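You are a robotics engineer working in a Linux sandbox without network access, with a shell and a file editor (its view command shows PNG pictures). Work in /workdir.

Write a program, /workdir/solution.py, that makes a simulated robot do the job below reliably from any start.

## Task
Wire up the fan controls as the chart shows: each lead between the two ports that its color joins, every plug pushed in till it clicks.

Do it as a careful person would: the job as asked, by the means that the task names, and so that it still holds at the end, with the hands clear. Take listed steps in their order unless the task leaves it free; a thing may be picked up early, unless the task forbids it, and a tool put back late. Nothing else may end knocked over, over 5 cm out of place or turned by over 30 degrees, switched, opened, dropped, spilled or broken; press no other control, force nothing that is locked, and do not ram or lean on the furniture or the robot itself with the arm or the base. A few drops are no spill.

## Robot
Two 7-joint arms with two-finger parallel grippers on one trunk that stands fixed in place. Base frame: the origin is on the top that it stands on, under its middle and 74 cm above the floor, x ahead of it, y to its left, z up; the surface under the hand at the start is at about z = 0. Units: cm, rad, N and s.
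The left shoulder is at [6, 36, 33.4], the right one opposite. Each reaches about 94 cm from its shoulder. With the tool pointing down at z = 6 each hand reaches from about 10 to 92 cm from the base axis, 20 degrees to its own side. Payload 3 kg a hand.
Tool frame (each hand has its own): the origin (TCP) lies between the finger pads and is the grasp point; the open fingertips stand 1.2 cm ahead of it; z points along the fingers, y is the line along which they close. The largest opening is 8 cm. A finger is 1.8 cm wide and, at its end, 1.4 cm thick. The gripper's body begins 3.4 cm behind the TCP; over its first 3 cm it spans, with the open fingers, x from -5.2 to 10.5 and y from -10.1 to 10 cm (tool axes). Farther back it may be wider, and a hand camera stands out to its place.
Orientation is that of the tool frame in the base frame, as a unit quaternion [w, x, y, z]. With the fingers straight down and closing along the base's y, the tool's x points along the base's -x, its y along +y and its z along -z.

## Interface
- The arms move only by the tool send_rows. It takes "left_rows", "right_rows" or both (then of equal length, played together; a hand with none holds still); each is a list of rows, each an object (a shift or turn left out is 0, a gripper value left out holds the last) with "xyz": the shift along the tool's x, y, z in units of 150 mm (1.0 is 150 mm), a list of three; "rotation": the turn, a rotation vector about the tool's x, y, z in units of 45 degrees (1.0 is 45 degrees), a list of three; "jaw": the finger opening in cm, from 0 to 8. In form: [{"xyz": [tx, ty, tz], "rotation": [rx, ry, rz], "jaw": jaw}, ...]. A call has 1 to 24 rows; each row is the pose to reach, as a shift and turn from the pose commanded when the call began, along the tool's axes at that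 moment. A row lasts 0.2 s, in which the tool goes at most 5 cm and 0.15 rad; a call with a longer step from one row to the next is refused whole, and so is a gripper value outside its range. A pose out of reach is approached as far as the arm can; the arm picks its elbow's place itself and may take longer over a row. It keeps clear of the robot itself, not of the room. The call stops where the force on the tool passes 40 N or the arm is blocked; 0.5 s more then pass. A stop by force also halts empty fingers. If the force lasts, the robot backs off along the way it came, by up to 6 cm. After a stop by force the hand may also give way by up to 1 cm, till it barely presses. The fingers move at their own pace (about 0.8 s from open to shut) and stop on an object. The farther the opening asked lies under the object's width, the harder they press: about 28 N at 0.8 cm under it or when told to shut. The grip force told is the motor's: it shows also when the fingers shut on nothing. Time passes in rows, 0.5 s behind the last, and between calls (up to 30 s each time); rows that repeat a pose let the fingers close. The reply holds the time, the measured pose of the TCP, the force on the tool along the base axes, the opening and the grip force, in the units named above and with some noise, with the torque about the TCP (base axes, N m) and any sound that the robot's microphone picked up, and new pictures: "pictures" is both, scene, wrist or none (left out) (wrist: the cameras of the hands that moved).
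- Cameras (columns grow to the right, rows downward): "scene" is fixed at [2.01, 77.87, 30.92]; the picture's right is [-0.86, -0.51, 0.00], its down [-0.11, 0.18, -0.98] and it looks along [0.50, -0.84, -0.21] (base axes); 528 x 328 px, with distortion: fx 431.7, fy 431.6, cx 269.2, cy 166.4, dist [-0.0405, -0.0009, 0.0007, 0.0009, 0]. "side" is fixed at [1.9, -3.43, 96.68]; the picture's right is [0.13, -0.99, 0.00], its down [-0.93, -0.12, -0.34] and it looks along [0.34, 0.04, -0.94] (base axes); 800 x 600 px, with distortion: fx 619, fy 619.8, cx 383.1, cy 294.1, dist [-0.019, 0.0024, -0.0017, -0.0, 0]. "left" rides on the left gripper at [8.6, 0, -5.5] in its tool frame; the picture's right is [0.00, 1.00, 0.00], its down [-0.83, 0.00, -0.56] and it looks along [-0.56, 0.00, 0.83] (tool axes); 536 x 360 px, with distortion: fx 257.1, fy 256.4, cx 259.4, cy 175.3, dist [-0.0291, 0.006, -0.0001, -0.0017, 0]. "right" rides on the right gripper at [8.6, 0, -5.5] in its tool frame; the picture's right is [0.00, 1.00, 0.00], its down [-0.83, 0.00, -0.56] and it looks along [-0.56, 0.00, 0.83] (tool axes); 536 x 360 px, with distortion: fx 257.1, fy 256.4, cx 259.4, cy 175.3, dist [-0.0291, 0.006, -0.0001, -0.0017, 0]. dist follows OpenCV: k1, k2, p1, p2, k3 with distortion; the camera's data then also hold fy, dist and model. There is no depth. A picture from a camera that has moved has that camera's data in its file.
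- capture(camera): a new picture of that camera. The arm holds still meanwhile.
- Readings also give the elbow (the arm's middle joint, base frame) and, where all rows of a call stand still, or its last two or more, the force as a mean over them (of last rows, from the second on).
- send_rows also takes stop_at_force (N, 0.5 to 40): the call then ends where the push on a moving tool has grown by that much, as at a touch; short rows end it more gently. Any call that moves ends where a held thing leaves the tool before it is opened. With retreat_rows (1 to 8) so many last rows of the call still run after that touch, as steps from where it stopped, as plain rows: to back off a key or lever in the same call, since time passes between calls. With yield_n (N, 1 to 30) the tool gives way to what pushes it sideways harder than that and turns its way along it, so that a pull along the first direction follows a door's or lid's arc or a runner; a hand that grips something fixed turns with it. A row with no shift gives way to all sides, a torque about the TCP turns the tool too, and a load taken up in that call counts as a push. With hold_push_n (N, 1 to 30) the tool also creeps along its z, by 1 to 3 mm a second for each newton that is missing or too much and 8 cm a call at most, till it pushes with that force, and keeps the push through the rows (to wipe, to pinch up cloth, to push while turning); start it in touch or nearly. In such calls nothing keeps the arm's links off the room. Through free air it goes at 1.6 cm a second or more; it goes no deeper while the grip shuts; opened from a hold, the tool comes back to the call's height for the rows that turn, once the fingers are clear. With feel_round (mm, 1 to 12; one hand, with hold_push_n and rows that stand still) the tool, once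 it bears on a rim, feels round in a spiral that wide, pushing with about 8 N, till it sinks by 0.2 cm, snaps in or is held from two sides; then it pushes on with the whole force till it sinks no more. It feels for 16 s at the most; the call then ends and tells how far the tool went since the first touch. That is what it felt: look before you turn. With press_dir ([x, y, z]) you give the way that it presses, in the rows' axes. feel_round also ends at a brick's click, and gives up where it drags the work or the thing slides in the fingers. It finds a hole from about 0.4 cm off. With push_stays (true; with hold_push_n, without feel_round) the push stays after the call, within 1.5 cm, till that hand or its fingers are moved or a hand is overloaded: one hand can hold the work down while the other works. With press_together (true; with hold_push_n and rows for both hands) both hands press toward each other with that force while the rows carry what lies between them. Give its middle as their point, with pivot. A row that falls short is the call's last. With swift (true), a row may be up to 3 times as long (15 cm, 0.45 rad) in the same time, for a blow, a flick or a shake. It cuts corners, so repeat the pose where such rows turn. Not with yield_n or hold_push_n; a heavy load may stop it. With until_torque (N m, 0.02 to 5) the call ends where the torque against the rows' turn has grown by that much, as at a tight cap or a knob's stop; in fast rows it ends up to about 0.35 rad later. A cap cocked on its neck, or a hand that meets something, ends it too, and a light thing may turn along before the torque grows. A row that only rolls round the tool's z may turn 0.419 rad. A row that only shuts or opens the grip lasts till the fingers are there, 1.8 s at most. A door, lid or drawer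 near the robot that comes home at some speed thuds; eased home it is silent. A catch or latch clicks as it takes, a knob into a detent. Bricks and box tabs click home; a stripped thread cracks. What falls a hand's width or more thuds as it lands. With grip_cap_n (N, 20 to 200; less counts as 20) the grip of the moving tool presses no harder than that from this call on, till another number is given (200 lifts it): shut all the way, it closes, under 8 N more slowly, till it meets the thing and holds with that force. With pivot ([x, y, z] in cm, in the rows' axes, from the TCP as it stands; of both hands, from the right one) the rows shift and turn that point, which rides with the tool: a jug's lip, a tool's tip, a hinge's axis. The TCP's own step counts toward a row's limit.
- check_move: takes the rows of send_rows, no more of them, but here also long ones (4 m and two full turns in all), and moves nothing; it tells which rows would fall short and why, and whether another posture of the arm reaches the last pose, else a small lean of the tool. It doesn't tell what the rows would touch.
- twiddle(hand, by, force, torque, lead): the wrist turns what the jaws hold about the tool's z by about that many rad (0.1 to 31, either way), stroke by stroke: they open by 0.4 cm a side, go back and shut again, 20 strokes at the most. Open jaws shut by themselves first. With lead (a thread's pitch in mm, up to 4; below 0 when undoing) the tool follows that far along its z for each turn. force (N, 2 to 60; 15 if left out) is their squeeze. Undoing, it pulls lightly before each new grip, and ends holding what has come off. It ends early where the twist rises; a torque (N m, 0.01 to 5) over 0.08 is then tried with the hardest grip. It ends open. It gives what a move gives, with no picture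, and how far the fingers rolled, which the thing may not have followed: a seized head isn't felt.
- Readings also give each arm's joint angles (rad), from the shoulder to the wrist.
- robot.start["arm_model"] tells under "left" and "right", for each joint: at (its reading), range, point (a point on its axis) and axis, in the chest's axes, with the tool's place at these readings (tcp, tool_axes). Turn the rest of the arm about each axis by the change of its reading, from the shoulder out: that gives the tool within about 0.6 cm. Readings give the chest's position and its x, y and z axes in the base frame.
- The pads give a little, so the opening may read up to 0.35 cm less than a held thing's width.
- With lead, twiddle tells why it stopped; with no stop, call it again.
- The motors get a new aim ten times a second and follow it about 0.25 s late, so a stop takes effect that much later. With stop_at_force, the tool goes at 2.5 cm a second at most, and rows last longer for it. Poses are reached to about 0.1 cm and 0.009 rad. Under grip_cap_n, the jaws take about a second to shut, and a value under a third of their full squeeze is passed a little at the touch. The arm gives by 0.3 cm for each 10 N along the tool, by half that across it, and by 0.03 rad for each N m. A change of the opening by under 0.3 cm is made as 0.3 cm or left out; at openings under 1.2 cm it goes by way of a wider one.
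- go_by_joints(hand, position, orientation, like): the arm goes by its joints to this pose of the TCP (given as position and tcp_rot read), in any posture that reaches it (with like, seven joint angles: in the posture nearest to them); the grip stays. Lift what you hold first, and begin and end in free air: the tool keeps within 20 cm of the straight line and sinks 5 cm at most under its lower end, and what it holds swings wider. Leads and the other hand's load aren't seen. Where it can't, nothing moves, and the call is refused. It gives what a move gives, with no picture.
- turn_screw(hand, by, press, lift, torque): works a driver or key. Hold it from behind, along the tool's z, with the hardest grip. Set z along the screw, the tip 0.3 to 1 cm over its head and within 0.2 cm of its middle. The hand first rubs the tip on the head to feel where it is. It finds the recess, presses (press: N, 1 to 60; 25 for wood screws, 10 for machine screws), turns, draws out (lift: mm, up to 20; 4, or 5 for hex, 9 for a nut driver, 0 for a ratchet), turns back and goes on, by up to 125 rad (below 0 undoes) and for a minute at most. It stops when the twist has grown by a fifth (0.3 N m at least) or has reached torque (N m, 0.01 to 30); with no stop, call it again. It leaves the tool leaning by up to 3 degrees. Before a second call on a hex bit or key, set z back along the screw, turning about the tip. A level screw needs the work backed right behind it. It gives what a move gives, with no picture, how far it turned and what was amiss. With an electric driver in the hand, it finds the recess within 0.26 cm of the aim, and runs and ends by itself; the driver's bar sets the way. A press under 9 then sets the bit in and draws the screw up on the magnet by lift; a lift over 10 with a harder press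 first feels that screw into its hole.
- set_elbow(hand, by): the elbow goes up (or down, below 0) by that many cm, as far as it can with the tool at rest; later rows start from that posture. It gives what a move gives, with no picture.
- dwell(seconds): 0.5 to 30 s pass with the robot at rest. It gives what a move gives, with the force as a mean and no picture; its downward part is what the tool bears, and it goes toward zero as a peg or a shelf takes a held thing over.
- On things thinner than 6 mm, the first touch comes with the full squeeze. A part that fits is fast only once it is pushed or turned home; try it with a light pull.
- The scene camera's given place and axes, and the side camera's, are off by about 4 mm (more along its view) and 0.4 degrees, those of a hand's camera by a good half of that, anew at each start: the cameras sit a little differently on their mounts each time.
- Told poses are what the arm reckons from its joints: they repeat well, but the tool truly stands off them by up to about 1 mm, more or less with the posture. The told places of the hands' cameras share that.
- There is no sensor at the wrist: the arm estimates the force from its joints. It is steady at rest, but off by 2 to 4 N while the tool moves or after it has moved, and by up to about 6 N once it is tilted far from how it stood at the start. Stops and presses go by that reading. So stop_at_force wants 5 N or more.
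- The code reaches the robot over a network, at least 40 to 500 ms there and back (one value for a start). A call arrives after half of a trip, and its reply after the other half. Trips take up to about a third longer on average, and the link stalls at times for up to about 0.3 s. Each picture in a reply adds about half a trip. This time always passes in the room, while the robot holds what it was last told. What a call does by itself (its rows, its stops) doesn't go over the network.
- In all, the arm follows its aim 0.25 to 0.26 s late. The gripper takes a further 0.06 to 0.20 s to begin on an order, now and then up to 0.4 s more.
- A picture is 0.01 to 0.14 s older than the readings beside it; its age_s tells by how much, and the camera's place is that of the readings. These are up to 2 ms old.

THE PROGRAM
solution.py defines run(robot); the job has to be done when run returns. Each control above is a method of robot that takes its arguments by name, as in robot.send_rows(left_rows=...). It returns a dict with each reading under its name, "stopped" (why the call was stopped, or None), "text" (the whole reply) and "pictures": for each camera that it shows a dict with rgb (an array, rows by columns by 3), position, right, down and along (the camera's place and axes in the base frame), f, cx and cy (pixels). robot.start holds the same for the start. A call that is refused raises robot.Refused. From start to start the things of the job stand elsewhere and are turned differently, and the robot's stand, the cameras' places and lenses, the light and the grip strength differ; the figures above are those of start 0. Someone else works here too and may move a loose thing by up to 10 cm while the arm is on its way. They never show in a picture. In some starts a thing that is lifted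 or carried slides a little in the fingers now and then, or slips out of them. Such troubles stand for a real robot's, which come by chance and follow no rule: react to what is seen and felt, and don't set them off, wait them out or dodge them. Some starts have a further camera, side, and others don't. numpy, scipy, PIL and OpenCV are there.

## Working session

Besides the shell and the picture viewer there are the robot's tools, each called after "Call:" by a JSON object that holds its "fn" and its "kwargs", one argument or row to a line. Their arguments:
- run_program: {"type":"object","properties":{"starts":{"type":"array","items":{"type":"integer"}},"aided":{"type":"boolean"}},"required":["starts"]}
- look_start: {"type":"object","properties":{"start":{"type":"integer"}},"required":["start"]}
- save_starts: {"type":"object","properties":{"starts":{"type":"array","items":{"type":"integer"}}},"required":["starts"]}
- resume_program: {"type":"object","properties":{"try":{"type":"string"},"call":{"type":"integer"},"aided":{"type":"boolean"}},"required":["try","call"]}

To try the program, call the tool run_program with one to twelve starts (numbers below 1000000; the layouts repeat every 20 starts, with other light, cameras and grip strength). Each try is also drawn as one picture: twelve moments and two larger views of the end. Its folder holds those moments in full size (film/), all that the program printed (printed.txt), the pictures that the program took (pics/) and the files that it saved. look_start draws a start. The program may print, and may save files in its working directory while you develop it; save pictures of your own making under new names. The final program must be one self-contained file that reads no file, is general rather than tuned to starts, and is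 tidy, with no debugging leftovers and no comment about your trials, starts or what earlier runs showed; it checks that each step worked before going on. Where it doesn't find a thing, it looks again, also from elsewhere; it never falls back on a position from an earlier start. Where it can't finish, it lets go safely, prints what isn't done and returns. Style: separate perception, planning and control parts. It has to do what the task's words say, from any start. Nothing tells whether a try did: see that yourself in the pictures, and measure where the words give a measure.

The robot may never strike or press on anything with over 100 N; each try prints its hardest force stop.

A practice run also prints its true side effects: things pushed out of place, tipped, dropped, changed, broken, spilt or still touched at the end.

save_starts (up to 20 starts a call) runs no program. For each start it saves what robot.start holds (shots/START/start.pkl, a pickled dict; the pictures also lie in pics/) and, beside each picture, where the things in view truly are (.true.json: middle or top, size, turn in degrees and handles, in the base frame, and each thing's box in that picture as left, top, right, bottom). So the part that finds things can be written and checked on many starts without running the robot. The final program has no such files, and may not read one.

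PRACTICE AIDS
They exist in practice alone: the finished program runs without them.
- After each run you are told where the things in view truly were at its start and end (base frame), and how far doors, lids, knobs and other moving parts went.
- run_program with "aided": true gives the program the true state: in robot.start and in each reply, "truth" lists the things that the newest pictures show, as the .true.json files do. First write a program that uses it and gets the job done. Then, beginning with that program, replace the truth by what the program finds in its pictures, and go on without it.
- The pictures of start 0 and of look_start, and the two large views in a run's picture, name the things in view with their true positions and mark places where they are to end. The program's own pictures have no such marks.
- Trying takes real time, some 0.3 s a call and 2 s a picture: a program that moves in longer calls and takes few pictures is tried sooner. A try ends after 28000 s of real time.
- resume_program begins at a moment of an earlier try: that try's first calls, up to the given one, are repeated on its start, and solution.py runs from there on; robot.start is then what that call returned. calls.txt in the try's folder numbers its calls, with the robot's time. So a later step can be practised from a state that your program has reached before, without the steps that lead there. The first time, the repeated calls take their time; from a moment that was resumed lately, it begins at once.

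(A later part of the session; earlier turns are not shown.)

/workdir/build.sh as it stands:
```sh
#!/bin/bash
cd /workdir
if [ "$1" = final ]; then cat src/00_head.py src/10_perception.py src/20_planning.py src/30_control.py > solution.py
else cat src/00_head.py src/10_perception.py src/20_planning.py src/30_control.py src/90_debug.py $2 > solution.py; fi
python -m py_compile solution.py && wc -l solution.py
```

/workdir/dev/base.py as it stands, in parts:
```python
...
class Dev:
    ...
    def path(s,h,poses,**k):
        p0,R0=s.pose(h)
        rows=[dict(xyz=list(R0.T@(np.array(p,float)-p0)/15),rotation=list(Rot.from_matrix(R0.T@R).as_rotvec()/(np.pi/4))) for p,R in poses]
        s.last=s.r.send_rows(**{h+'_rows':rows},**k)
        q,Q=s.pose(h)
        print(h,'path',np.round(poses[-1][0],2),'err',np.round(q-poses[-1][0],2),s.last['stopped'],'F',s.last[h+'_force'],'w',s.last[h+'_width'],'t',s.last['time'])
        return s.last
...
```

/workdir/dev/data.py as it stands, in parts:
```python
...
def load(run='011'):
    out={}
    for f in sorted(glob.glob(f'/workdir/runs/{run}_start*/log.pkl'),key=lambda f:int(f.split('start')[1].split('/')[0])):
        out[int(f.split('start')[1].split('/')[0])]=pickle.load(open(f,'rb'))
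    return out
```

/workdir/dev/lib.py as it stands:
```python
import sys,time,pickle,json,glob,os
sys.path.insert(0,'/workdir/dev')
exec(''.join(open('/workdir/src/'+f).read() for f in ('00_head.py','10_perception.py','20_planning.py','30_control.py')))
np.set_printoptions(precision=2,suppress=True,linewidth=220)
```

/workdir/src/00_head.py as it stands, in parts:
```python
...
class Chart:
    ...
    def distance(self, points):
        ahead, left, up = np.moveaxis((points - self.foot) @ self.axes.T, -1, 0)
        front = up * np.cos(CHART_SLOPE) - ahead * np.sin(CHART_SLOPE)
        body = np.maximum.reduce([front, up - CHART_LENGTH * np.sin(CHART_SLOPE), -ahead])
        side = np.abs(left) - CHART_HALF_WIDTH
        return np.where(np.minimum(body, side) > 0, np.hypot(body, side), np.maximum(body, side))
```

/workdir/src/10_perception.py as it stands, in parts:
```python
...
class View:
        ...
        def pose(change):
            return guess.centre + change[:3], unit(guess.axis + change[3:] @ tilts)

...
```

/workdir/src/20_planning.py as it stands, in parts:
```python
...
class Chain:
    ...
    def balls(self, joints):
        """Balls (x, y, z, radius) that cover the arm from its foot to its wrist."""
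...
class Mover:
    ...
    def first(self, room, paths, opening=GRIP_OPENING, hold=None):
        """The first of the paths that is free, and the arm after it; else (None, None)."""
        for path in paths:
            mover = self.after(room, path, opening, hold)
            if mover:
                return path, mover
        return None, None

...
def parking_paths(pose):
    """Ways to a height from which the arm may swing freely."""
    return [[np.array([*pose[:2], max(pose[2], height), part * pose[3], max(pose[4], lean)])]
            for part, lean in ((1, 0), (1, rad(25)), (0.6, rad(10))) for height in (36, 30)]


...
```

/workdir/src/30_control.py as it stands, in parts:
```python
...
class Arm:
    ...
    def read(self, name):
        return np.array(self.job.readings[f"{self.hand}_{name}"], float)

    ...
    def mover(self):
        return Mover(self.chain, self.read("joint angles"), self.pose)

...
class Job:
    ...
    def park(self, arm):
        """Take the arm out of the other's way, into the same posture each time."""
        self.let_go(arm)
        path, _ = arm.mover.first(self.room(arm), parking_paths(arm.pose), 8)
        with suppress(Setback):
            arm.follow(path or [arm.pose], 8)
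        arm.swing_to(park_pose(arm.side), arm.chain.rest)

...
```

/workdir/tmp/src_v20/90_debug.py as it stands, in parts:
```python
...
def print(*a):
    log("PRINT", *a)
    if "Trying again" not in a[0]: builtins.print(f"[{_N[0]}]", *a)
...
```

Call:
{"fn": "run_program", "kwargs": {
  "starts": [43,45,46,47,52,56,57,58,60,61,62,71]
}}

```text
start 43: the program ran to its end; ended at 1352 s after 503 calls; force stops 0; side effects: none; picture: runs/030_start43/film.png
truly, at the start (base frame, cm): blue lead middle [33.1, 0.7, 0.3]; blue plug middle [34.3, 18.8, 0.7], turned 171.0 degrees; blue plug middle [31.9, -17.4, 0.7], turned 88.0 degrees; green lead middle [39.6, 9.2, 0.4]; green plug middle [40.2, 26.9, 0.6], turned 168.0 degrees; green plug middle [46.3, -6.9, 0.7], turned 32.0 degrees; red lead middle [42.0, 2.5, 0.3]; red plug middle [42.9, 20.7, 0.6], turned 176.0 degrees; red plug middle [41.1, -15.6, 0.6], turned -2.0 degrees; yellow lead middle [48.1, -7.4, 0.3]; yellow plug middle [44.1, 10.3, 0.6], turned -168.0 degrees; yellow plug middle [52.3, -25.1, 0.6], turned 13.0 degrees; black lead middle [48.5, -10.8, 0.4]; black plug middle [49.1, 7.4, 0.6], turned 178.0 degrees; black plug middle [48.3, -28.9, 0.6], turned 0.0 degrees; wiring chart middle [62.1, 8.1, 13.3], turned -90.0 degrees
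truly, at the end (base frame, cm): blue lead middle [20.7, 5.7, 9.4]; blue plug middle [26.0, -0.5, 4.7], turned 173.0 degrees; blue plug middle [26.0, 7.5, 4.7], turned -5.0 degrees; green lead middle [30.3, -19.4, 11.9]; green plug middle [38.8, -26.5, 4.7], turned -59.0 degrees; green plug middle [26.1, -10.5, 4.8], turned -67.0 degrees; red lead middle [21.3, 23.3, 11.6]; red plug middle [26.0, 26.5, 4.7], turned -154.0 degrees; red plug middle [26.0, 17.5, 4.7], turned 4.0 degrees; yellow lead middle [20.3, -20.1, 9.1]; yellow plug middle [26.0, -15.5, 4.7], turned -128.0 degrees; yellow plug middle [26.0, -24.5, 4.7], turned 31.0 degrees; black lead middle [22.1, 3.5, 11.6]; black plug middle [26.0, 12.5, 4.7], turned -167.0 degrees; black plug middle [26.0, -5.5, 4.7], turned -24.0 degrees
Trying again: there is no room over the plug
All five leads are plugged in.

start 45: the program ran to its end; ended at 1171 s after 472 calls; force stops 0; side effects: none; picture: runs/030_start45/film.png
truly, at the start (base frame, cm): blue lead middle [34.4, 3.8, 0.3]; blue plug middle [33.5, 21.9, 0.6], turned -178.0 degrees; blue plug middle [35.4, -14.4, 0.6], turned 3.0 degrees; green lead middle [38.6, 1.8, 0.3]; green plug middle [38.4, 20.0, 0.6], turned -180.0 degrees; green plug middle [38.8, -16.3, 0.6], turned 1.0 degrees; red lead middle [43.9, -6.6, 0.5]; red plug middle [43.4, 11.4, 0.6], turned 173.0 degrees; red plug middle [45.8, -24.6, 0.6], turned 1.0 degrees; yellow lead middle [45.4, 1.4, 0.4]; yellow plug middle [45.1, 19.3, 0.6], turned -167.0 degrees; yellow plug middle [41.9, -16.2, 0.6], turned -7.0 degrees; black lead middle [45.9, 9.0, 0.3]; black plug middle [43.5, 27.0, 0.6], turned -173.0 degrees; black plug middle [48.3, -9.0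, 0.6], turned 8.0 degrees; wiring chart middle [62.2, 5.9, 13.3], turned -89.0 degrees
truly, at the end (base frame, cm): blue lead middle [20.3, 2.4, 10.4]; blue plug middle [26.0, 7.5, 4.7], turned -164.0 degrees; blue plug middle [26.0, -0.5, 4.7], turned -103.0 degrees; green lead middle [31.7, -16.8, 7.0]; green plug middle [38.8, -26.5, 4.7], turned -108.0 degrees; green plug middle [26.0, -10.5, 4.7], turned -14.0 degrees; red lead middle [21.7, 21.0, 12.2]; red plug middle [26.0, 17.5, 4.7], turned 131.0 degrees; red plug middle [26.0, 26.5, 4.8], turned 54.0 degrees; yellow lead middle [20.5, -19.8, 8.8]; yellow plug middle [26.0, -15.5, 4.7], turned -169.0 degrees; yellow plug middle [26.0, -24.5, 4.7], turned 86.0 degrees; black lead middle [22.3, 4.3, 11.6]; black plug middle [26.1, 12.5, 4.8], turned -153.0 degrees; black plug middle [26.0, -5.5, 4.7], turned -14.0 degrees
All five leads are plugged in.

start 46: the program ran to its end; ended at 1188 s after 481 calls; force stops 0; side effects: none; picture: runs/030_start46/film.png
truly, at the start (base frame, cm): blue lead middle [33.6, 3.8, 0.3]; blue plug middle [34.7, 22.0, 0.6], turned -3.0 degrees; blue plug middle [32.4, -14.3, 0.6], turned 176.0 degrees; green lead middle [34.6, -5.1, 0.3]; green plug middle [36.7, 12.9, 0.6], turned 169.0 degrees; green plug middle [32.9, -23.2, 0.6], turned -5.0 degrees; red lead middle [41.4, -1.4, 0.3]; red plug middle [42.0, 16.8, 0.6], turned 178.0 degrees; red plug middle [41.0, -19.6, 0.6], turned -1.0 degrees; yellow lead middle [40.4, 11.9, 0.4]; yellow plug middle [41.8, 29.6, 0.6], turned 169.0 degrees; yellow plug middle [46.2, -4.7, 0.6], turned 36.0 degrees; black lead middle [47.1, -10.1, 0.3]; black plug middle [49.4, 7.9, 0.6], turned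 173.0 degrees; black plug middle [45.0, -28.2, 0.6], turned -6.0 degrees; wiring chart middle [62.7, 13.5, 13.3], turned -92.0 degrees
truly, at the end (base frame, cm): blue lead middle [21.4, 2.4, 12.0]; blue plug middle [26.0, 7.5, 4.7], turned -147.0 degrees; blue plug middle [26.0, -0.5, 4.7], turned -54.0 degrees; green lead middle [32.4, -15.7, 7.1]; green plug middle [26.0, -10.5, 4.7], turned 163.0 degrees; green plug middle [38.8, -26.5, 4.8], turned 57.0 degrees; red lead middle [21.6, 21.1, 12.2]; red plug middle [26.0, 17.5, 4.8], turned 149.0 degrees; red plug middle [26.0, 26.5, 4.7], turned 29.0 degrees; yellow lead middle [21.0, -20.9, 6.4]; yellow plug middle [26.0, -24.5, 4.7], turned -176.0 degrees; yellow plug middle [26.0, -15.5, 4.7], turned 120.0 degrees; black lead middle [22.5, 3.4, 11.8]; black plug middle [26.0, 12.5, 4.7], turned -156.0 degrees; black plug middle [26.0, -5.5, 4.7], turned -23.0 degrees
All five leads are plugged in.

start 47: the program ran to its end; ended at 17 s after 10 calls; force stops 0; side effects: none; picture: runs/030_start47/film.png
truly, at the start (base frame, cm): blue lead middle [35.0, 7.1, 0.3]; blue plug middle [33.6, 25.2, 0.6], turned -176.0 degrees; blue plug middle [36.4, -11.0, 0.6], turned 5.0 degrees; green lead middle [43.9, -6.4, 0.4]; green plug middle [39.0, 11.1, 0.6], turned 15.0 degrees; green plug middle [48.3, -23.9, 0.6], turned -169.0 degrees; red lead middle [41.8, 8.2, 0.4]; red plug middle [40.4, 26.3, 0.6], turned -176.0 degrees; red plug middle [43.0, -9.9, 0.7], turned -13.0 degrees; yellow lead middle [44.4, -6.5, 0.3]; yellow plug middle [44.2, 11.7, 0.6], turned 180.0 degrees; yellow plug middle [44.8, -24.7, 0.6], turned 1.0 degrees; black lead middle [49.7, 3.3, 0.3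]; black plug middle [47.6, 21.3, 0.6], turned -174.0 degrees; black plug middle [51.9, -14.8, 0.6], turned 7.0 degrees; wiring chart middle [63.7, 10.7, 13.3], turned -91.0 degrees
truly, at the end (base frame, cm): blue lead middle [35.0, 7.1, 0.3]; blue plug middle [33.6, 25.2, 0.6], turned -176.0 degrees; blue plug middle [36.4, -11.0, 0.6], turned 5.0 degrees; green lead middle [43.9, -6.4, 0.4]; green plug middle [39.0, 11.1, 0.6], turned 15.0 degrees; green plug middle [48.3, -23.9, 0.6], turned -169.0 degrees; red lead middle [41.8, 8.2, 0.4]; red plug middle [40.4, 26.3, 0.6], turned -176.0 degrees; red plug middle [43.0, -9.9, 0.7], turned -13.0 degrees; yellow lead middle [44.4, -6.5, 0.3]; yellow plug middle [44.2, 11.7, 0.6], turned 180.0 degrees; yellow plug middle [44.8, -24.7, 0.6], turned 1.0 degrees; black lead middle [49.7, 3.3, 0.3]; black plug middle [47.6, 21.3, 0.6], turned -174.0 degrees; black plug middle [51.9, -14.8, 0.6], turned 7.0 degrees; wiring chart middle [63.7, 10.7, 13.3], turned -91.0 degrees
Stopped: the left arm can't get to where it sees the work
Not plugged in: supply OUT, wall LINE, wall FAN, wall LIGHT, receiver LIGHT IN, receiver FAN IN, receiver LIGHT OUT, receiver FAN OUT, motor POWER, lamp POWER

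start 52: the program ran to its end; ended at 1305 s after 524 calls; force stops 0; side effects: none; picture: runs/030_start52/film.png
truly, at the start (base frame, cm): blue lead middle [33.2, 1.0, 0.3]; blue plug middle [33.9, 19.1, 0.6], turned 177.0 degrees; blue plug middle [32.7, -17.2, 0.6], turned -1.0 degrees; green lead middle [39.8, 7.3, 0.3]; green plug middle [39.5, 25.5, 0.6], turned -180.0 degrees; green plug middle [40.2, -10.8, 0.6], turned 2.0 degrees; red lead middle [42.9, 0.9, 0.3]; red plug middle [43.2, 19.1, 0.6], turned 179.0 degrees; red plug middle [42.9, -17.3, 0.6], turned 0.0 degrees; yellow lead middle [46.1, 1.0, 0.3]; yellow plug middle [46.2, 19.2, 0.6], turned 179.0 degrees; yellow plug middle [46.2, -17.2, 0.6], turned 1.0 degrees; black lead middle [49.7, 1.0, 0.3]; black plug middle [49.8, 19.2, 0.6], turned 179.0 degrees; black plug middle [49.8, -17.2, 0.6], turned 1.0 degrees; wiring chart middle [62.3, -0.8, 13.3], turned -91.0 degrees
truly, at the end (base frame, cm): blue lead middle [21.7, 2.2, 12.6]; blue plug middle [26.0, 7.5, 4.7], turned -160.0 degrees; blue plug middle [25.9, -0.5, 4.8], turned -62.0 degrees; green lead middle [33.0, -15.2, 7.5]; green plug middle [26.0, -10.5, 4.7], turned 154.0 degrees; green plug middle [38.8, -26.5, 4.7], turned 13.0 degrees; red lead middle [21.2, 21.4, 12.0]; red plug middle [26.0, 17.5, 4.8], turned 168.0 degrees; red plug middle [26.0, 26.5, 4.7], turned -1.0 degrees; yellow lead middle [20.2, -19.7, 9.4]; yellow plug middle [26.0, -24.5, 4.7], turned -159.0 degrees; yellow plug middle [26.0, -15.5, 4.7], turned 67.0 degrees; black lead middle [22.5, 3.6, 11.8]; black plug middle [26.0, 12.5, 4.8], turned -165.0 degrees; black plug middle [26.0, -5.5, 4.7], turned -28.0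 degrees
All five leads are plugged in.

start 56: the program ran to its end; ended at 1391 s after 540 calls; force stops 0; side effects: none; picture: runs/030_start56/film.png
truly, at the start (base frame, cm): blue lead middle [33.4, 8.3, 0.3]; blue plug middle [34.3, 26.4, 0.6], turned 177.0 degrees; blue plug middle [32.6, -9.9, 0.6], turned -2.0 degrees; green lead middle [35.6, -1.0, 0.3]; green plug middle [38.0, 17.0, 0.6], turned 172.0 degrees; green plug middle [33.3, -19.1, 0.6], turned -7.0 degrees; red lead middle [42.1, 2.6, 0.3]; red plug middle [41.8, 20.8, 0.6], turned -179.0 degrees; red plug middle [42.5, -15.6, 0.6], turned 1.0 degrees; yellow lead middle [46.7, -7.5, 0.3]; yellow plug middle [43.8, 10.4, 0.6], turned -171.0 degrees; yellow plug middle [49.8, -25.5, 0.6], turned 10.0 degrees; black lead middle [46.6, 4.5, 0.4]; black plug middle [46.6, 22.7, 0.6], turned -178.0 degrees; black plug middle [44.1, -13.3, 0.7], turned -28.0 degrees; wiring chart middle [62.1, 7.5, 13.3], turned -90.0 degrees
truly, at the end (base frame, cm): blue lead middle [20.5, 1.5, 10.0]; blue plug middle [26.0, 7.5, 4.7], turned -158.0 degrees; blue plug middle [26.0, -0.5, 4.7], turned -106.0 degrees; green lead middle [32.6, -15.6, 6.9]; green plug middle [26.0, -10.5, 4.7], turned 169.0 degrees; green plug middle [38.7, -26.5, 4.8], turned 24.0 degrees; red lead middle [21.0, 21.6, 11.0]; red plug middle [26.0, 26.5, 4.7], turned 177.0 degrees; red plug middle [26.0, 17.5, 4.7], turned -14.0 degrees; yellow lead middle [20.1, -19.7, 8.9]; yellow plug middle [25.9, -15.5, 4.8], turned -117.0 degrees; yellow plug middle [26.0, -24.5, 4.7], turned 38.0 degrees; black lead middle [22.6, 3.7, 11.5]; black plug middle [26.0, 12.5, 4.7], turned 47.0 degrees; black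 plug middle [26.0, -5.5, 4.7], turned 151.0 degrees
Trying again: there is no room round the plug
Trying again: there is no room round the plug
Trying again: there is no room round the plug
All five leads are plugged in.

start 57: the program ran to its end; ended at 1304 s after 525 calls; force stops 0; side effects: none; picture: runs/030_start57/film.png
truly, at the start (base frame, cm): blue lead middle [34.6, 3.2, 0.3]; blue plug middle [35.2, 21.3, 0.6], turned 178.0 degrees; blue plug middle [34.1, -15.0, 0.6], turned -1.0 degrees; green lead middle [37.8, 3.9, 0.3]; green plug middle [38.6, 22.1, 0.6], turned 177.0 degrees; green plug middle [37.2, -14.3, 0.6], turned -2.0 degrees; red lead middle [42.2, 3.6, 0.3]; red plug middle [42.8, 21.7, 0.6], turned 178.0 degrees; red plug middle [41.8, -14.6, 0.6], turned -1.0 degrees; yellow lead middle [47.7, -6.2, 0.3]; yellow plug middle [46.0, 11.9, 0.6], turned -175.0 degrees; yellow plug middle [50.1, -24.2, 0.6], turned 5.0 degrees; black lead middle [48.2, 1.1, 0.4]; black plug middle [47.7, 19.3, 0.6], turned 2.0 degrees; black plug middle [47.0, -16.9, 0.7], turned 179.0 degrees; wiring chart middle [62.7, 9.3, 13.3], turned -89.0 degrees
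truly, at the end (base frame, cm): blue lead middle [21.0, 2.3, 11.7]; blue plug middle [26.0, 7.5, 4.8], turned -159.0 degrees; blue plug middle [26.0, -0.5, 4.7], turned -28.0 degrees; green lead middle [32.8, -15.3, 8.6]; green plug middle [26.0, -10.5, 4.7], turned 169.0 degrees; green plug middle [38.8, -26.5, 4.7], turned 33.0 degrees; red lead middle [21.1, 23.4, 11.4]; red plug middle [25.9, 26.5, 4.7], turned -149.0 degrees; red plug middle [26.0, 17.5, 4.8], turned -3.0 degrees; yellow lead middle [20.6, -21.1, 7.1]; yellow plug middle [26.0, -15.5, 4.7], turned -80.0 degrees; yellow plug middle [26.0, -24.5, 4.7], turned 31.0 degrees; black lead middle [22.1, 3.4, 11.5]; black plug middle [26.0, -5.5, 4.8], turned 170.0 degrees; black plug middle [26.0, 12.5, 4.7], turned 7.0 degrees
Trying again: there is no room over the plug
Trying again: there is no room over the plug
All five leads are plugged in.

start 58: the program ran to its end; ended at 1187 s after 478 calls; force stops 0; side effects: none; picture: runs/030_start58/film.png
truly, at the start (base frame, cm): blue lead middle [33.9, 3.5, 0.3]; blue plug middle [35.1, 19.6, 0.6], turned 148.0 degrees; blue plug middle [34.0, -13.1, 0.6], turned -25.0 degrees; green lead middle [37.9, -0.6, 0.3]; green plug middle [38.2, 17.5, 0.6], turned 178.0 degrees; green plug middle [37.5, -18.8, 0.6], turned 0.0 degrees; red lead middle [34.5, 11.6, 0.7]; red plug middle [33.7, 29.7, 0.6], turned -177.0 degrees; red plug middle [32.1, -6.0, 0.7], turned -24.0 degrees; yellow lead middle [43.0, 8.3, 0.3]; yellow plug middle [39.7, 26.2, 0.6], turned -170.0 degrees; yellow plug middle [46.4, -9.5, 0.6], turned 11.0 degrees; black lead middle [50.6, -2.4, 0.3]; black plug middle [49.1, 15.8, 0.6], turned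 -176.0 degrees; black plug middle [52.2, -20.5, 0.6], turned 6.0 degrees; wiring chart middle [63.0, 10.6, 13.3], turned -88.0 degrees
truly, at the end (base frame, cm): blue lead middle [19.9, 2.5, 8.7]; blue plug middle [26.0, -0.5, 4.7], turned 152.0 degrees; blue plug middle [26.0, 7.5, 4.7], turned 11.0 degrees; green lead middle [32.1, -16.0, 7.1]; green plug middle [38.8, -26.5, 4.7], turned -148.0 degrees; green plug middle [26.0, -10.5, 4.7], turned -11.0 degrees; red lead middle [20.7, 21.9, 10.3]; red plug middle [26.0, 26.5, 4.7], turned 153.0 degrees; red plug middle [26.0, 17.5, 4.7], turned -29.0 degrees; yellow lead middle [20.7, -21.3, 6.8]; yellow plug middle [26.0, -24.5, 4.8], turned -158.0 degrees; yellow plug middle [26.0, -15.5, 4.7], turned 115.0 degrees; black lead middle [21.8, 4.1, 11.0]; black plug middle [26.0, 12.5, 4.7], turned -147.0 degrees; black plug middle [26.0, -5.5, 4.7], turned 4.0 degrees
All five leads are plugged in.

start 60: the program ran to its end; ended at 1998 s after 1011 calls; force stops 1, the hardest at 40 N; side effects: none; picture: runs/030_start60/film.png
truly, at the start (base frame, cm): blue lead middle [34.1, 5.0, 0.3]; blue plug middle [35.3, 23.1, 0.6], turned 176.0 degrees; blue plug middle [33.0, -13.2, 0.6], turned -3.0 degrees; green lead middle [38.2, -1.2, 0.3]; green plug middle [37.4, 17.0, 0.6], turned -178.0 degrees; green plug middle [39.0, -19.4, 0.6], turned 3.0 degrees; red lead middle [43.5, 7.7, 0.3]; red plug middle [45.1, 25.8, 0.6], turned 174.0 degrees; red plug middle [42.0, -10.5, 0.6], turned -4.0 degrees; yellow lead middle [44.5, 0.3, 0.3]; yellow plug middle [45.1, 18.4, 0.6], turned 177.0 degrees; yellow plug middle [44.1, -17.9, 0.6], turned -1.0 degrees; black lead middle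 [53.2, 0.5, 0.4]; black plug middle [48.8, 17.9, 0.6], turned -169.0 degrees; black plug middle [57.7, -16.8, 0.7], turned 1.0 degrees; wiring chart middle [63.4, 10.7, 13.3], turned -92.0 degrees
truly, at the end (base frame, cm): blue lead middle [21.5, 2.4, 12.1]; blue plug middle [26.0, 7.5, 4.7], turned -162.0 degrees; blue plug middle [26.0, -0.5, 4.7], turned -28.0 degrees; green lead middle [32.1, -16.0, 7.2]; green plug middle [38.8, -26.5, 4.8], turned -144.0 degrees; green plug middle [26.0, -10.5, 4.8], turned -11.0 degrees; red lead middle [20.8, 21.8, 10.9]; red plug middle [26.0, 26.5, 4.8], turned 169.0 degrees; red plug middle [26.0, 17.5, 4.8], turned -47.0 degrees; yellow lead middle [21.0, -21.3, 6.7]; yellow plug middle [26.0, -24.5, 4.7], turned -155.0 degrees; yellow plug middle [26.1, -15.5, 4.7], turned 117.0 degrees; black lead middle [27.3, 3.3, 9.7]; black plug middle [25.9, 12.5, 4.7], turned -52.0 degrees; black plug middle [26.0, -5.5, 4.7], turned 112.0 degrees
Trying again: the plug didn't click
Trying again: the lead is stuck
Trying again: the plug didn't click
All five leads are plugged in.

start 61: the program ran to its end; ended at 1588 s after 601 calls; force stops 0; side effects: none; picture: runs/030_start61/film.png
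truly, at the start (base frame, cm): blue lead middle [40.0, -6.1, 0.3]; blue plug middle [34.6, 11.1, 0.6], turned -168.0 degrees; blue plug middle [46.2, -23.1, 0.6], turned 18.0 degrees; green lead middle [36.8, 8.8, 0.3]; green plug middle [34.6, 26.9, 0.6], turned -173.0 degrees; green plug middle [39.2, -9.2, 0.7], turned -3.0 degrees; red lead middle [41.2, -0.4, 0.4]; red plug middle [42.5, 17.7, 0.6], turned 176.0 degrees; red plug middle [40.6, -18.6, 0.6], turned -4.0 degrees; yellow lead middle [42.4, 5.7, 0.4]; yellow plug middle [39.9, 23.6, 0.6], turned -178.0 degrees; yellow plug middle [44.9, -12.2, 0.6], turned 4.0 degrees; black lead middle [52.4, -9.7, 0.4]; black plug middle [49.0, 8.1, 0.7], turned 10.0 degrees; black plug middle [55.3, -27.4, 0.6], turned -177.0 degrees; wiring chart middle [62.3, 4.7, 13.3], turned -88.0 degrees
truly, at the end (base frame, cm): blue lead middle [21.0, 3.3, 11.4]; blue plug middle [26.0, 7.5, 4.7], turned 179.0 degrees; blue plug middle [26.0, -0.5, 4.7], turned -27.0 degrees; green lead middle [29.8, -19.0, 12.2]; green plug middle [38.8, -26.5, 4.7], turned 165.0 degrees; green plug middle [26.0, -10.5, 4.7], turned 47.0 degrees; red lead middle [21.8, 24.0, 12.3]; red plug middle [26.0, 26.5, 4.7], turned -152.0 degrees; red plug middle [26.0, 17.5, 4.7], turned -20.0 degrees; yellow lead middle [21.2, -21.1, 6.1]; yellow plug middle [26.0, -24.5, 4.7], turned -161.0 degrees; yellow plug middle [26.1, -15.5, 4.7], turned 132.0 degrees; black lead middle [26.1, 5.6, 10.1]; black plug middle [26.0, 12.5, 4.7], turned -70.0 degrees; black plug middle [26.0, -5.5, 4.8], turned -134.0 degrees
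All five leads are plugged in.

start 62: the program ran to its end; ended at 1915 s after 719 calls; force stops 0; side effects: none; picture: runs/030_start62/film.png
truly, at the start (base frame, cm): blue lead middle [34.3, -2.7, 0.3]; blue plug middle [34.7, 15.5, 0.6], turned 178.0 degrees; blue plug middle [34.1, -20.9, 0.6], turned 0.0 degrees; green lead middle [38.8, -4.5, 0.3]; green plug middle [39.3, 13.7, 0.6], turned 178.0 degrees; green plug middle [38.3, -22.7, 0.6], turned -1.0 degrees; red lead middle [42.5, -4.0, 0.3]; red plug middle [42.6, 14.2, 0.6], turned 179.0 degrees; red plug middle [42.6, -22.2, 0.6], turned 1.0 degrees; yellow lead middle [45.0, 2.6, 0.3]; yellow plug middle [45.4, 20.7, 0.6], turned 178.0 degrees; yellow plug middle [44.7, -15.6, 0.6], turned 0.0 degrees; black lead middle [52.1, -6.5, 0.4]; black plug middle [48.4, 11.2, 0.7], turned 12.0 degrees; black plug middle [55.3, -24.2, 0.6], turned -176.0 degrees; wiring chart middle [63.1, 4.2, 13.3], turned -91.0 degrees
truly, at the end (base frame, cm): blue lead middle [20.3, -3.0, 10.1]; blue plug middle [26.0, 2.5, 4.8], turned -161.0 degrees; blue plug middle [26.0, -5.5, 4.7], turned -30.0 degrees; green lead middle [32.0, -21.0, 7.0]; green plug middle [38.8, -31.5, 4.7], turned -145.0 degrees; green plug middle [26.0, -15.5, 4.7], turned -15.0 degrees; red lead middle [22.2, 16.0, 12.8]; red plug middle [26.0, 12.5, 4.7], turned 136.0 degrees; red plug middle [26.0, 21.5, 4.7], turned 39.0 degrees; yellow lead middle [20.4, -25.9, 7.1]; yellow plug middle [26.0, -29.5, 4.8], turned -142.0 degrees; yellow plug middle [25.9, -20.5, 4.7], turned 80.0 degrees; black lead middle [24.0, 0.2, 11.0]; black plug middle [26.0, -10.5, 4.7], turned -174.0 degrees; black plug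 middle [26.0, 7.5, 4.7], turned 87.0 degrees
Trying again: the plug can't be brought to its port as it is held
Trying again: the lead is stuck
All five leads are plugged in.

start 71: the program ran to its end; ended at 1522 s after 579 calls; force stops 0; side effects: none; picture: runs/030_start71/film.png
truly, at the start (base frame, cm): blue lead middle [34.5, 3.6, 0.3]; blue plug middle [33.4, 21.8, 0.6], turned -177.0 degrees; blue plug middle [35.6, -14.5, 0.6], turned 4.0 degrees; green lead middle [38.0, 5.2, 0.3]; green plug middle [37.5, 23.4, 0.6], turned -179.0 degrees; green plug middle [38.7, -12.9, 0.6], turned 2.0 degrees; red lead middle [42.1, 4.5, 0.3]; red plug middle [41.4, 22.7, 0.6], turned -178.0 degrees; red plug middle [43.0, -13.6, 0.6], turned 3.0 degrees; yellow lead middle [49.4, -3.4, 0.4]; yellow plug middle [45.8, 12.7, 0.6], turned 164.0 degrees; yellow plug middle [60.7, -17.0, 0.8], turned 18.0 degrees; black lead middle [50.6, 3.4, 0.4]; black plug middle [49.2, 21.4, 0.6], turned 15.0 degrees; black plug middle [50.1, -14.8, 0.7], turned -174.0 degrees; wiring chart middle [63.5, 6.6, 13.3], turned -88.0 degrees
truly, at the end (base frame, cm): blue lead middle [21.5, 2.3, 12.2]; blue plug middle [26.0, 7.5, 4.7], turned -159.0 degrees; blue plug middle [26.0, -0.5, 4.7], turned -29.0 degrees; green lead middle [33.4, -15.0, 8.9]; green plug middle [26.0, -10.5, 4.7], turned 175.0 degrees; green plug middle [38.8, -26.5, 4.7], turned 6.0 degrees; red lead middle [21.3, 23.3, 11.8]; red plug middle [26.0, 26.5, 4.7], turned -156.0 degrees; red plug middle [26.0, 17.5, 4.7], turned 4.0 degrees; yellow lead middle [21.5, -18.5, 11.2]; yellow plug middle [26.0, -24.5, 4.7], turned 179.0 degrees; yellow plug middle [26.0,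 -15.5, 4.8], turned 53.0 degrees; black lead middle [22.6, 3.1, 11.6]; black plug middle [26.0, 12.5, 4.7], turned -97.0 degrees; black plug middle [26.0, -5.5, 4.8], turned -81.0 degrees
Trying again: there is no room over the plug
All five leads are plugged in.
```

```bash
cd /workdir; cat runs/030_start47/calls.txt; ls runs/030_start47/pics; for f in runs/030_start47/pics/000_s*.json; do python -c "
import json,sys; d=json.load(open('$f')); print('$f', d.get('position'))"; done
```

```text
1 1.1 s send_rows
2 3.5 s go_by_joints
3 4.5 s send_rows
4 6.6 s go_by_joints
5 9.7 s send_rows
6 10.0 s capture
7 11.3 s send_rows
8 14.2 s go_by_joints
9 15.2 s send_rows
10 17.3 s go_by_joints
000_left.json
000_left.png
000_right.json
000_right.png
000_scene.json
000_scene.png
000_side.json
000_side.png
007_left.json
007_left.png
runs/030_start47/pics/000_scene.json [4.69, 69.6, 60.95]
runs/030_start47/pics/000_side.json [-3.3, -5.67, 96.38]
```

Call:
{"fn": "save_starts", "kwargs": {
  "starts": [47]
}}

```text
shots/47: start.pkl, pics/000_scene.true.json, pics/000_right.true.json, pics/000_left.true.json, pics/000_side.true.json
```

View /workdir/runs/030_start47/film.png

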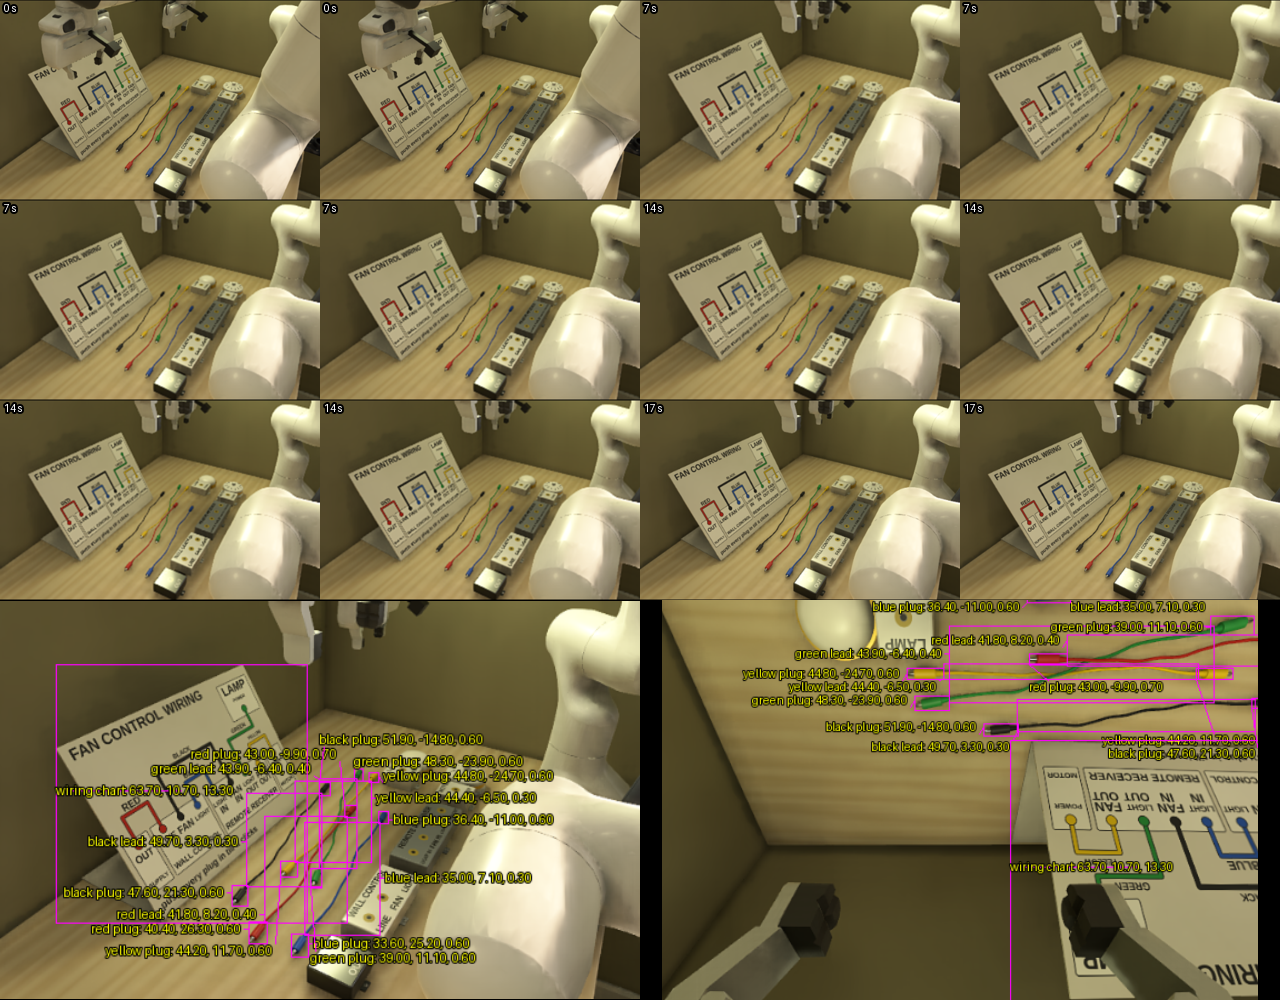

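```bash
cd /workdir; cat > tmp/x47.py <<'E'
def _work(j):
    for arm in j.arms.values():
        builtins.print(arm.hand, "start", arm.pose, arm.read("joint angles"), "rest", arm.chain.rest)
        j.park(arm)
        builtins.print(arm.hand, "parked", arm.pose, arm.read("joint angles"), j.readings["stopped"], [l for l in j.readings["text"].split("\n") if not l.startswith(("left", "right", "time", "chest"))])
Job.work = _work
E
./build.sh x tmp/x47.py
```

```text
2167 solution.py
```

Call:
{"fn": "resume_program", "kwargs": {
  "try": "030_start47",
  "call": 0,
  "aided": true
}}

```text
refused: call: 1 to 10 in that try
```

Call:
{"fn": "run_program", "kwargs": {
  "starts": [47],
  "aided": true
}}

```text
start 47: the program ran to its end; ended at 12 s after 8 calls; force stops 0; side effects: none; picture: runs/032_start47/film.png
truly, at the start (base frame, cm): blue lead middle [35.0, 7.1, 0.3]; blue plug middle [33.6, 25.2, 0.6], turned -176.0 degrees; blue plug middle [36.4, -11.0, 0.6], turned 5.0 degrees; green lead middle [43.9, -6.4, 0.4]; green plug middle [39.0, 11.1, 0.6], turned 15.0 degrees; green plug middle [48.3, -23.9, 0.6], turned -169.0 degrees; red lead middle [41.8, 8.2, 0.4]; red plug middle [40.4, 26.3, 0.6], turned -176.0 degrees; red plug middle [43.0, -9.9, 0.7], turned -13.0 degrees; yellow lead middle [44.4, -6.5, 0.3]; yellow plug middle [44.2, 11.7, 0.6], turned 180.0 degrees; yellow plug middle [44.8, -24.7, 0.6], turned 1.0 degrees; black lead middle [49.7, 3.3, 0.3]; black plug middle [47.6, 21.3, 0.6], turned -174.0 degrees; black plug middle [51.9, -14.8, 0.6], turned 7.0 degrees; wiring chart middle [63.7, 10.7, 13.3], turned -91.0 degrees
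truly, at the end (base frame, cm): blue lead middle [35.0, 7.1, 0.3]; blue plug middle [33.6, 25.2, 0.6], turned -176.0 degrees; blue plug middle [36.4, -11.0, 0.6], turned 5.0 degrees; green lead middle [43.9, -6.4, 0.4]; green plug middle [39.0, 11.1, 0.6], turned 15.0 degrees; green plug middle [48.3, -23.9, 0.6], turned -169.0 degrees; red lead middle [41.8, 8.2, 0.4]; red plug middle [40.4, 26.3, 0.6], turned -176.0 degrees; red plug middle [43.0, -9.9, 0.7], turned -13.0 degrees; yellow lead middle [44.4, -6.5, 0.3]; yellow plug middle [44.2, 11.7, 0.6], turned 180.0 degrees; yellow plug middle [44.8, -24.7, 0.6], turned 1.0 degrees; black lead middle [49.7, 3.3, 0.3]; black plug middle [47.6, 21.3, 0.6], turned -174.0 degrees; black plug middle [51.9, -14.8, 0.6], turned 7.0 degrees; wiring chart middle [63.7, 10.7, 13.3], turned -91.0 degrees
left start [50.86 27.07 31.61  0.    0.  ] [ 0.14 -0.25  0.05  2.39  0.02  1.    0.18] rest [-0.01 -1.23 -0.06  2.45 -0.06  1.92 -0.06]
left parked [20.95 39.05 51.94 -0.   -0.  ] [-0.01 -1.23 -0.07  2.45 -0.06  1.92 -0.06] None []
right start [ 47.64 -19.07  28.37   0.     0.  ] [ 1.16 -0.32 -0.75  2.46 -0.27  0.94  0.59] rest [-0.01 -1.23 -0.06  2.45 -0.06  1.92 -0.06]
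right parked [ 47.26 -20.35  31.18   0.     0.01] [ 1.02 -0.36 -0.63  2.44 -0.23  1.02  0.54] stopped (right hand): the arm was blocked; the commanded pose is now the measured one ['the right forearm leant on something, up to 32 N', 'hardest press of base, trunk or arm so far: 31 N', 'stops so far: 1', 'stopped (right hand): the arm was blocked; the commanded pose is now the measured one']
[8] Not plugged in: supply OUT, wall LINE, wall FAN, wall LIGHT, receiver LIGHT IN, receiver FAN IN, receiver LIGHT OUT, receiver FAN OUT, motor POWER, lamp POWER
real 8 s, cpu 1 s
```

Call:
{"fn": "save_starts", "kwargs": {
  "starts": [200,201,202,203,204,205,206,207,208,209,210,211,212,213,214,215,216,217,218,219]
}}

```text
shots/200: start.pkl, pics/000_scene.true.json, pics/000_right.true.json, pics/000_left.true.json, pics/000_side.true.json
shots/201: start.pkl, pics/000_scene.true.json, pics/000_right.true.json, pics/000_left.true.json, pics/000_side.true.json
shots/202: start.pkl, pics/000_scene.true.json, pics/000_right.true.json, pics/000_left.true.json, pics/000_side.true.json
shots/203: start.pkl, pics/000_scene.true.json, pics/000_right.true.json, pics/000_left.true.json, pics/000_side.true.json
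shots/204: start.pkl, pics/000_scene.true.json, pics/000_right.true.json, pics/000_left.true.json, pics/000_side.true.json
shots/205: start.pkl, pics/000_scene.true.json, pics/000_right.true.json, pics/000_left.true.json, pics/000_side.true.json
shots/206: start.pkl, pics/000_scene.true.json, pics/000_right.true.json, pics/000_left.true.json, pics/000_side.true.json
shots/207: start.pkl, pics/000_scene.true.json, pics/000_right.true.json, pics/000_left.true.json, pics/000_side.true.json
shots/208: start.pkl, pics/000_scene.true.json, pics/000_right.true.json, pics/000_left.true.json, pics/000_side.true.json
shots/209: start.pkl, pics/000_scene.true.json, pics/000_right.true.json, pics/000_left.true.json, pics/000_side.true.json
shots/210: start.pkl, pics/000_scene.true.json, pics/000_right.true.json, pics/000_left.true.json, pics/000_side.true.json
shots/211: start.pkl, pics/000_scene.true.json, pics/000_right.true.json, pics/000_left.true.json, pics/000_side.true.json
shots/212: start.pkl, pics/000_scene.true.json, pics/000_right.true.json, pics/000_left.true.json, pics/000_side.true.json
shots/213: start.pkl, pics/000_scene.true.json, pics/000_right.true.json, pics/000_left.true.json, pics/000_side.true.json
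shots/214: start.pkl, pics/000_scene.true.json, pics/000_right.true.json, pics/000_left.true.json, pics/000_side.true.json
shots/215: start.pkl, pics/000_scene.true.json, pics/000_right.true.json, pics/000_left.true.json, pics/000_side.true.json
shots/216: start.pkl, pics/000_scene.true.json, pics/000_right.true.json, pics/000_left.true.json, pics/000_side.true.json
shots/217: start.pkl, pics/000_scene.true.json, pics/000_right.true.json, pics/000_left.true.json, pics/000_side.true.json
shots/218: start.pkl, pics/000_scene.true.json, pics/000_right.true.json, pics/000_left.true.json, pics/000_side.true.json
shots/219: start.pkl, pics/000_scene.true.json, pics/000_right.true.json, pics/000_left.true.json, pics/000_side.true.json
```

```bash
cd /workdir/dev; cat > swing.py <<'E'
from runlib import *
def gaps(chain,room,a,b):
    B=np.array([chain.balls(q)[:8] for q in np.linspace(a,b,16)])
    return (room.distance(B[...,:3])-B[...,3]),B
starts={int(f.split('/')[-2]):pickle.load(open(f,'rb')) for f in glob.glob('/workdir/shots/*/start.pkl')}
for f in glob.glob('/workdir/runs/027*/dbg.pkl'): starts[int(f.split('start')[1].split('/')[0])]=pickle.load(open(f,'rb'))['start']
if __name__=='__main__':
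  print(len(starts))
  for n in sorted(starts):
    class R: start=starts[n]
    j=Job(R)
    for arm in j.arms.values():
        room=j.room(arm); path,m=arm.mover.first(room,parking_paths(arm.pose),8); m=m or arm.mover
        g,B=gaps(arm.chain,room,m.joints,arm.chain.rest)
        if g.min()<5 or path is None:
            i,k=np.unravel_index(g.argmin(),g.shape)
            print(n,arm.hand,arm.pose[:3],arm.read('joint angles')[:3],'rise',path and path[0][2],'gap0 %.1f min %.1f end %.1f'%(g[0].min(),g.min(),g[-1].min()),B[i,k].round(),g.min(axis=1)[:5])
E
python swing.py
```

```text
53
47 right [ 47.64 -19.08  28.37] [ 1.16 -0.32 -0.75] rise 30.0 gap0 0.7 min -4.8 end 6.9 [ -2. -52.  61.   6.] [ 0.66 -0.87 -2.18 -3.25 -4.06]
59 left [64.39 10.5  30.85] [0.27 0.29 0.16] rise 36.0 gap0 11.1 min 2.4 end 5.3 [-9. 37. 69.  6.] [11.1  13.05 15.27 15.99 13.26]
59 right [ 51.04 -45.81  26.87] [-0.23 -0.18  0.02] rise 36.0 gap0 4.6 min 4.6 end 6.9 [ 42. -44.  57.   5.] [4.61 5.27 5.91 6.51 7.09]
```

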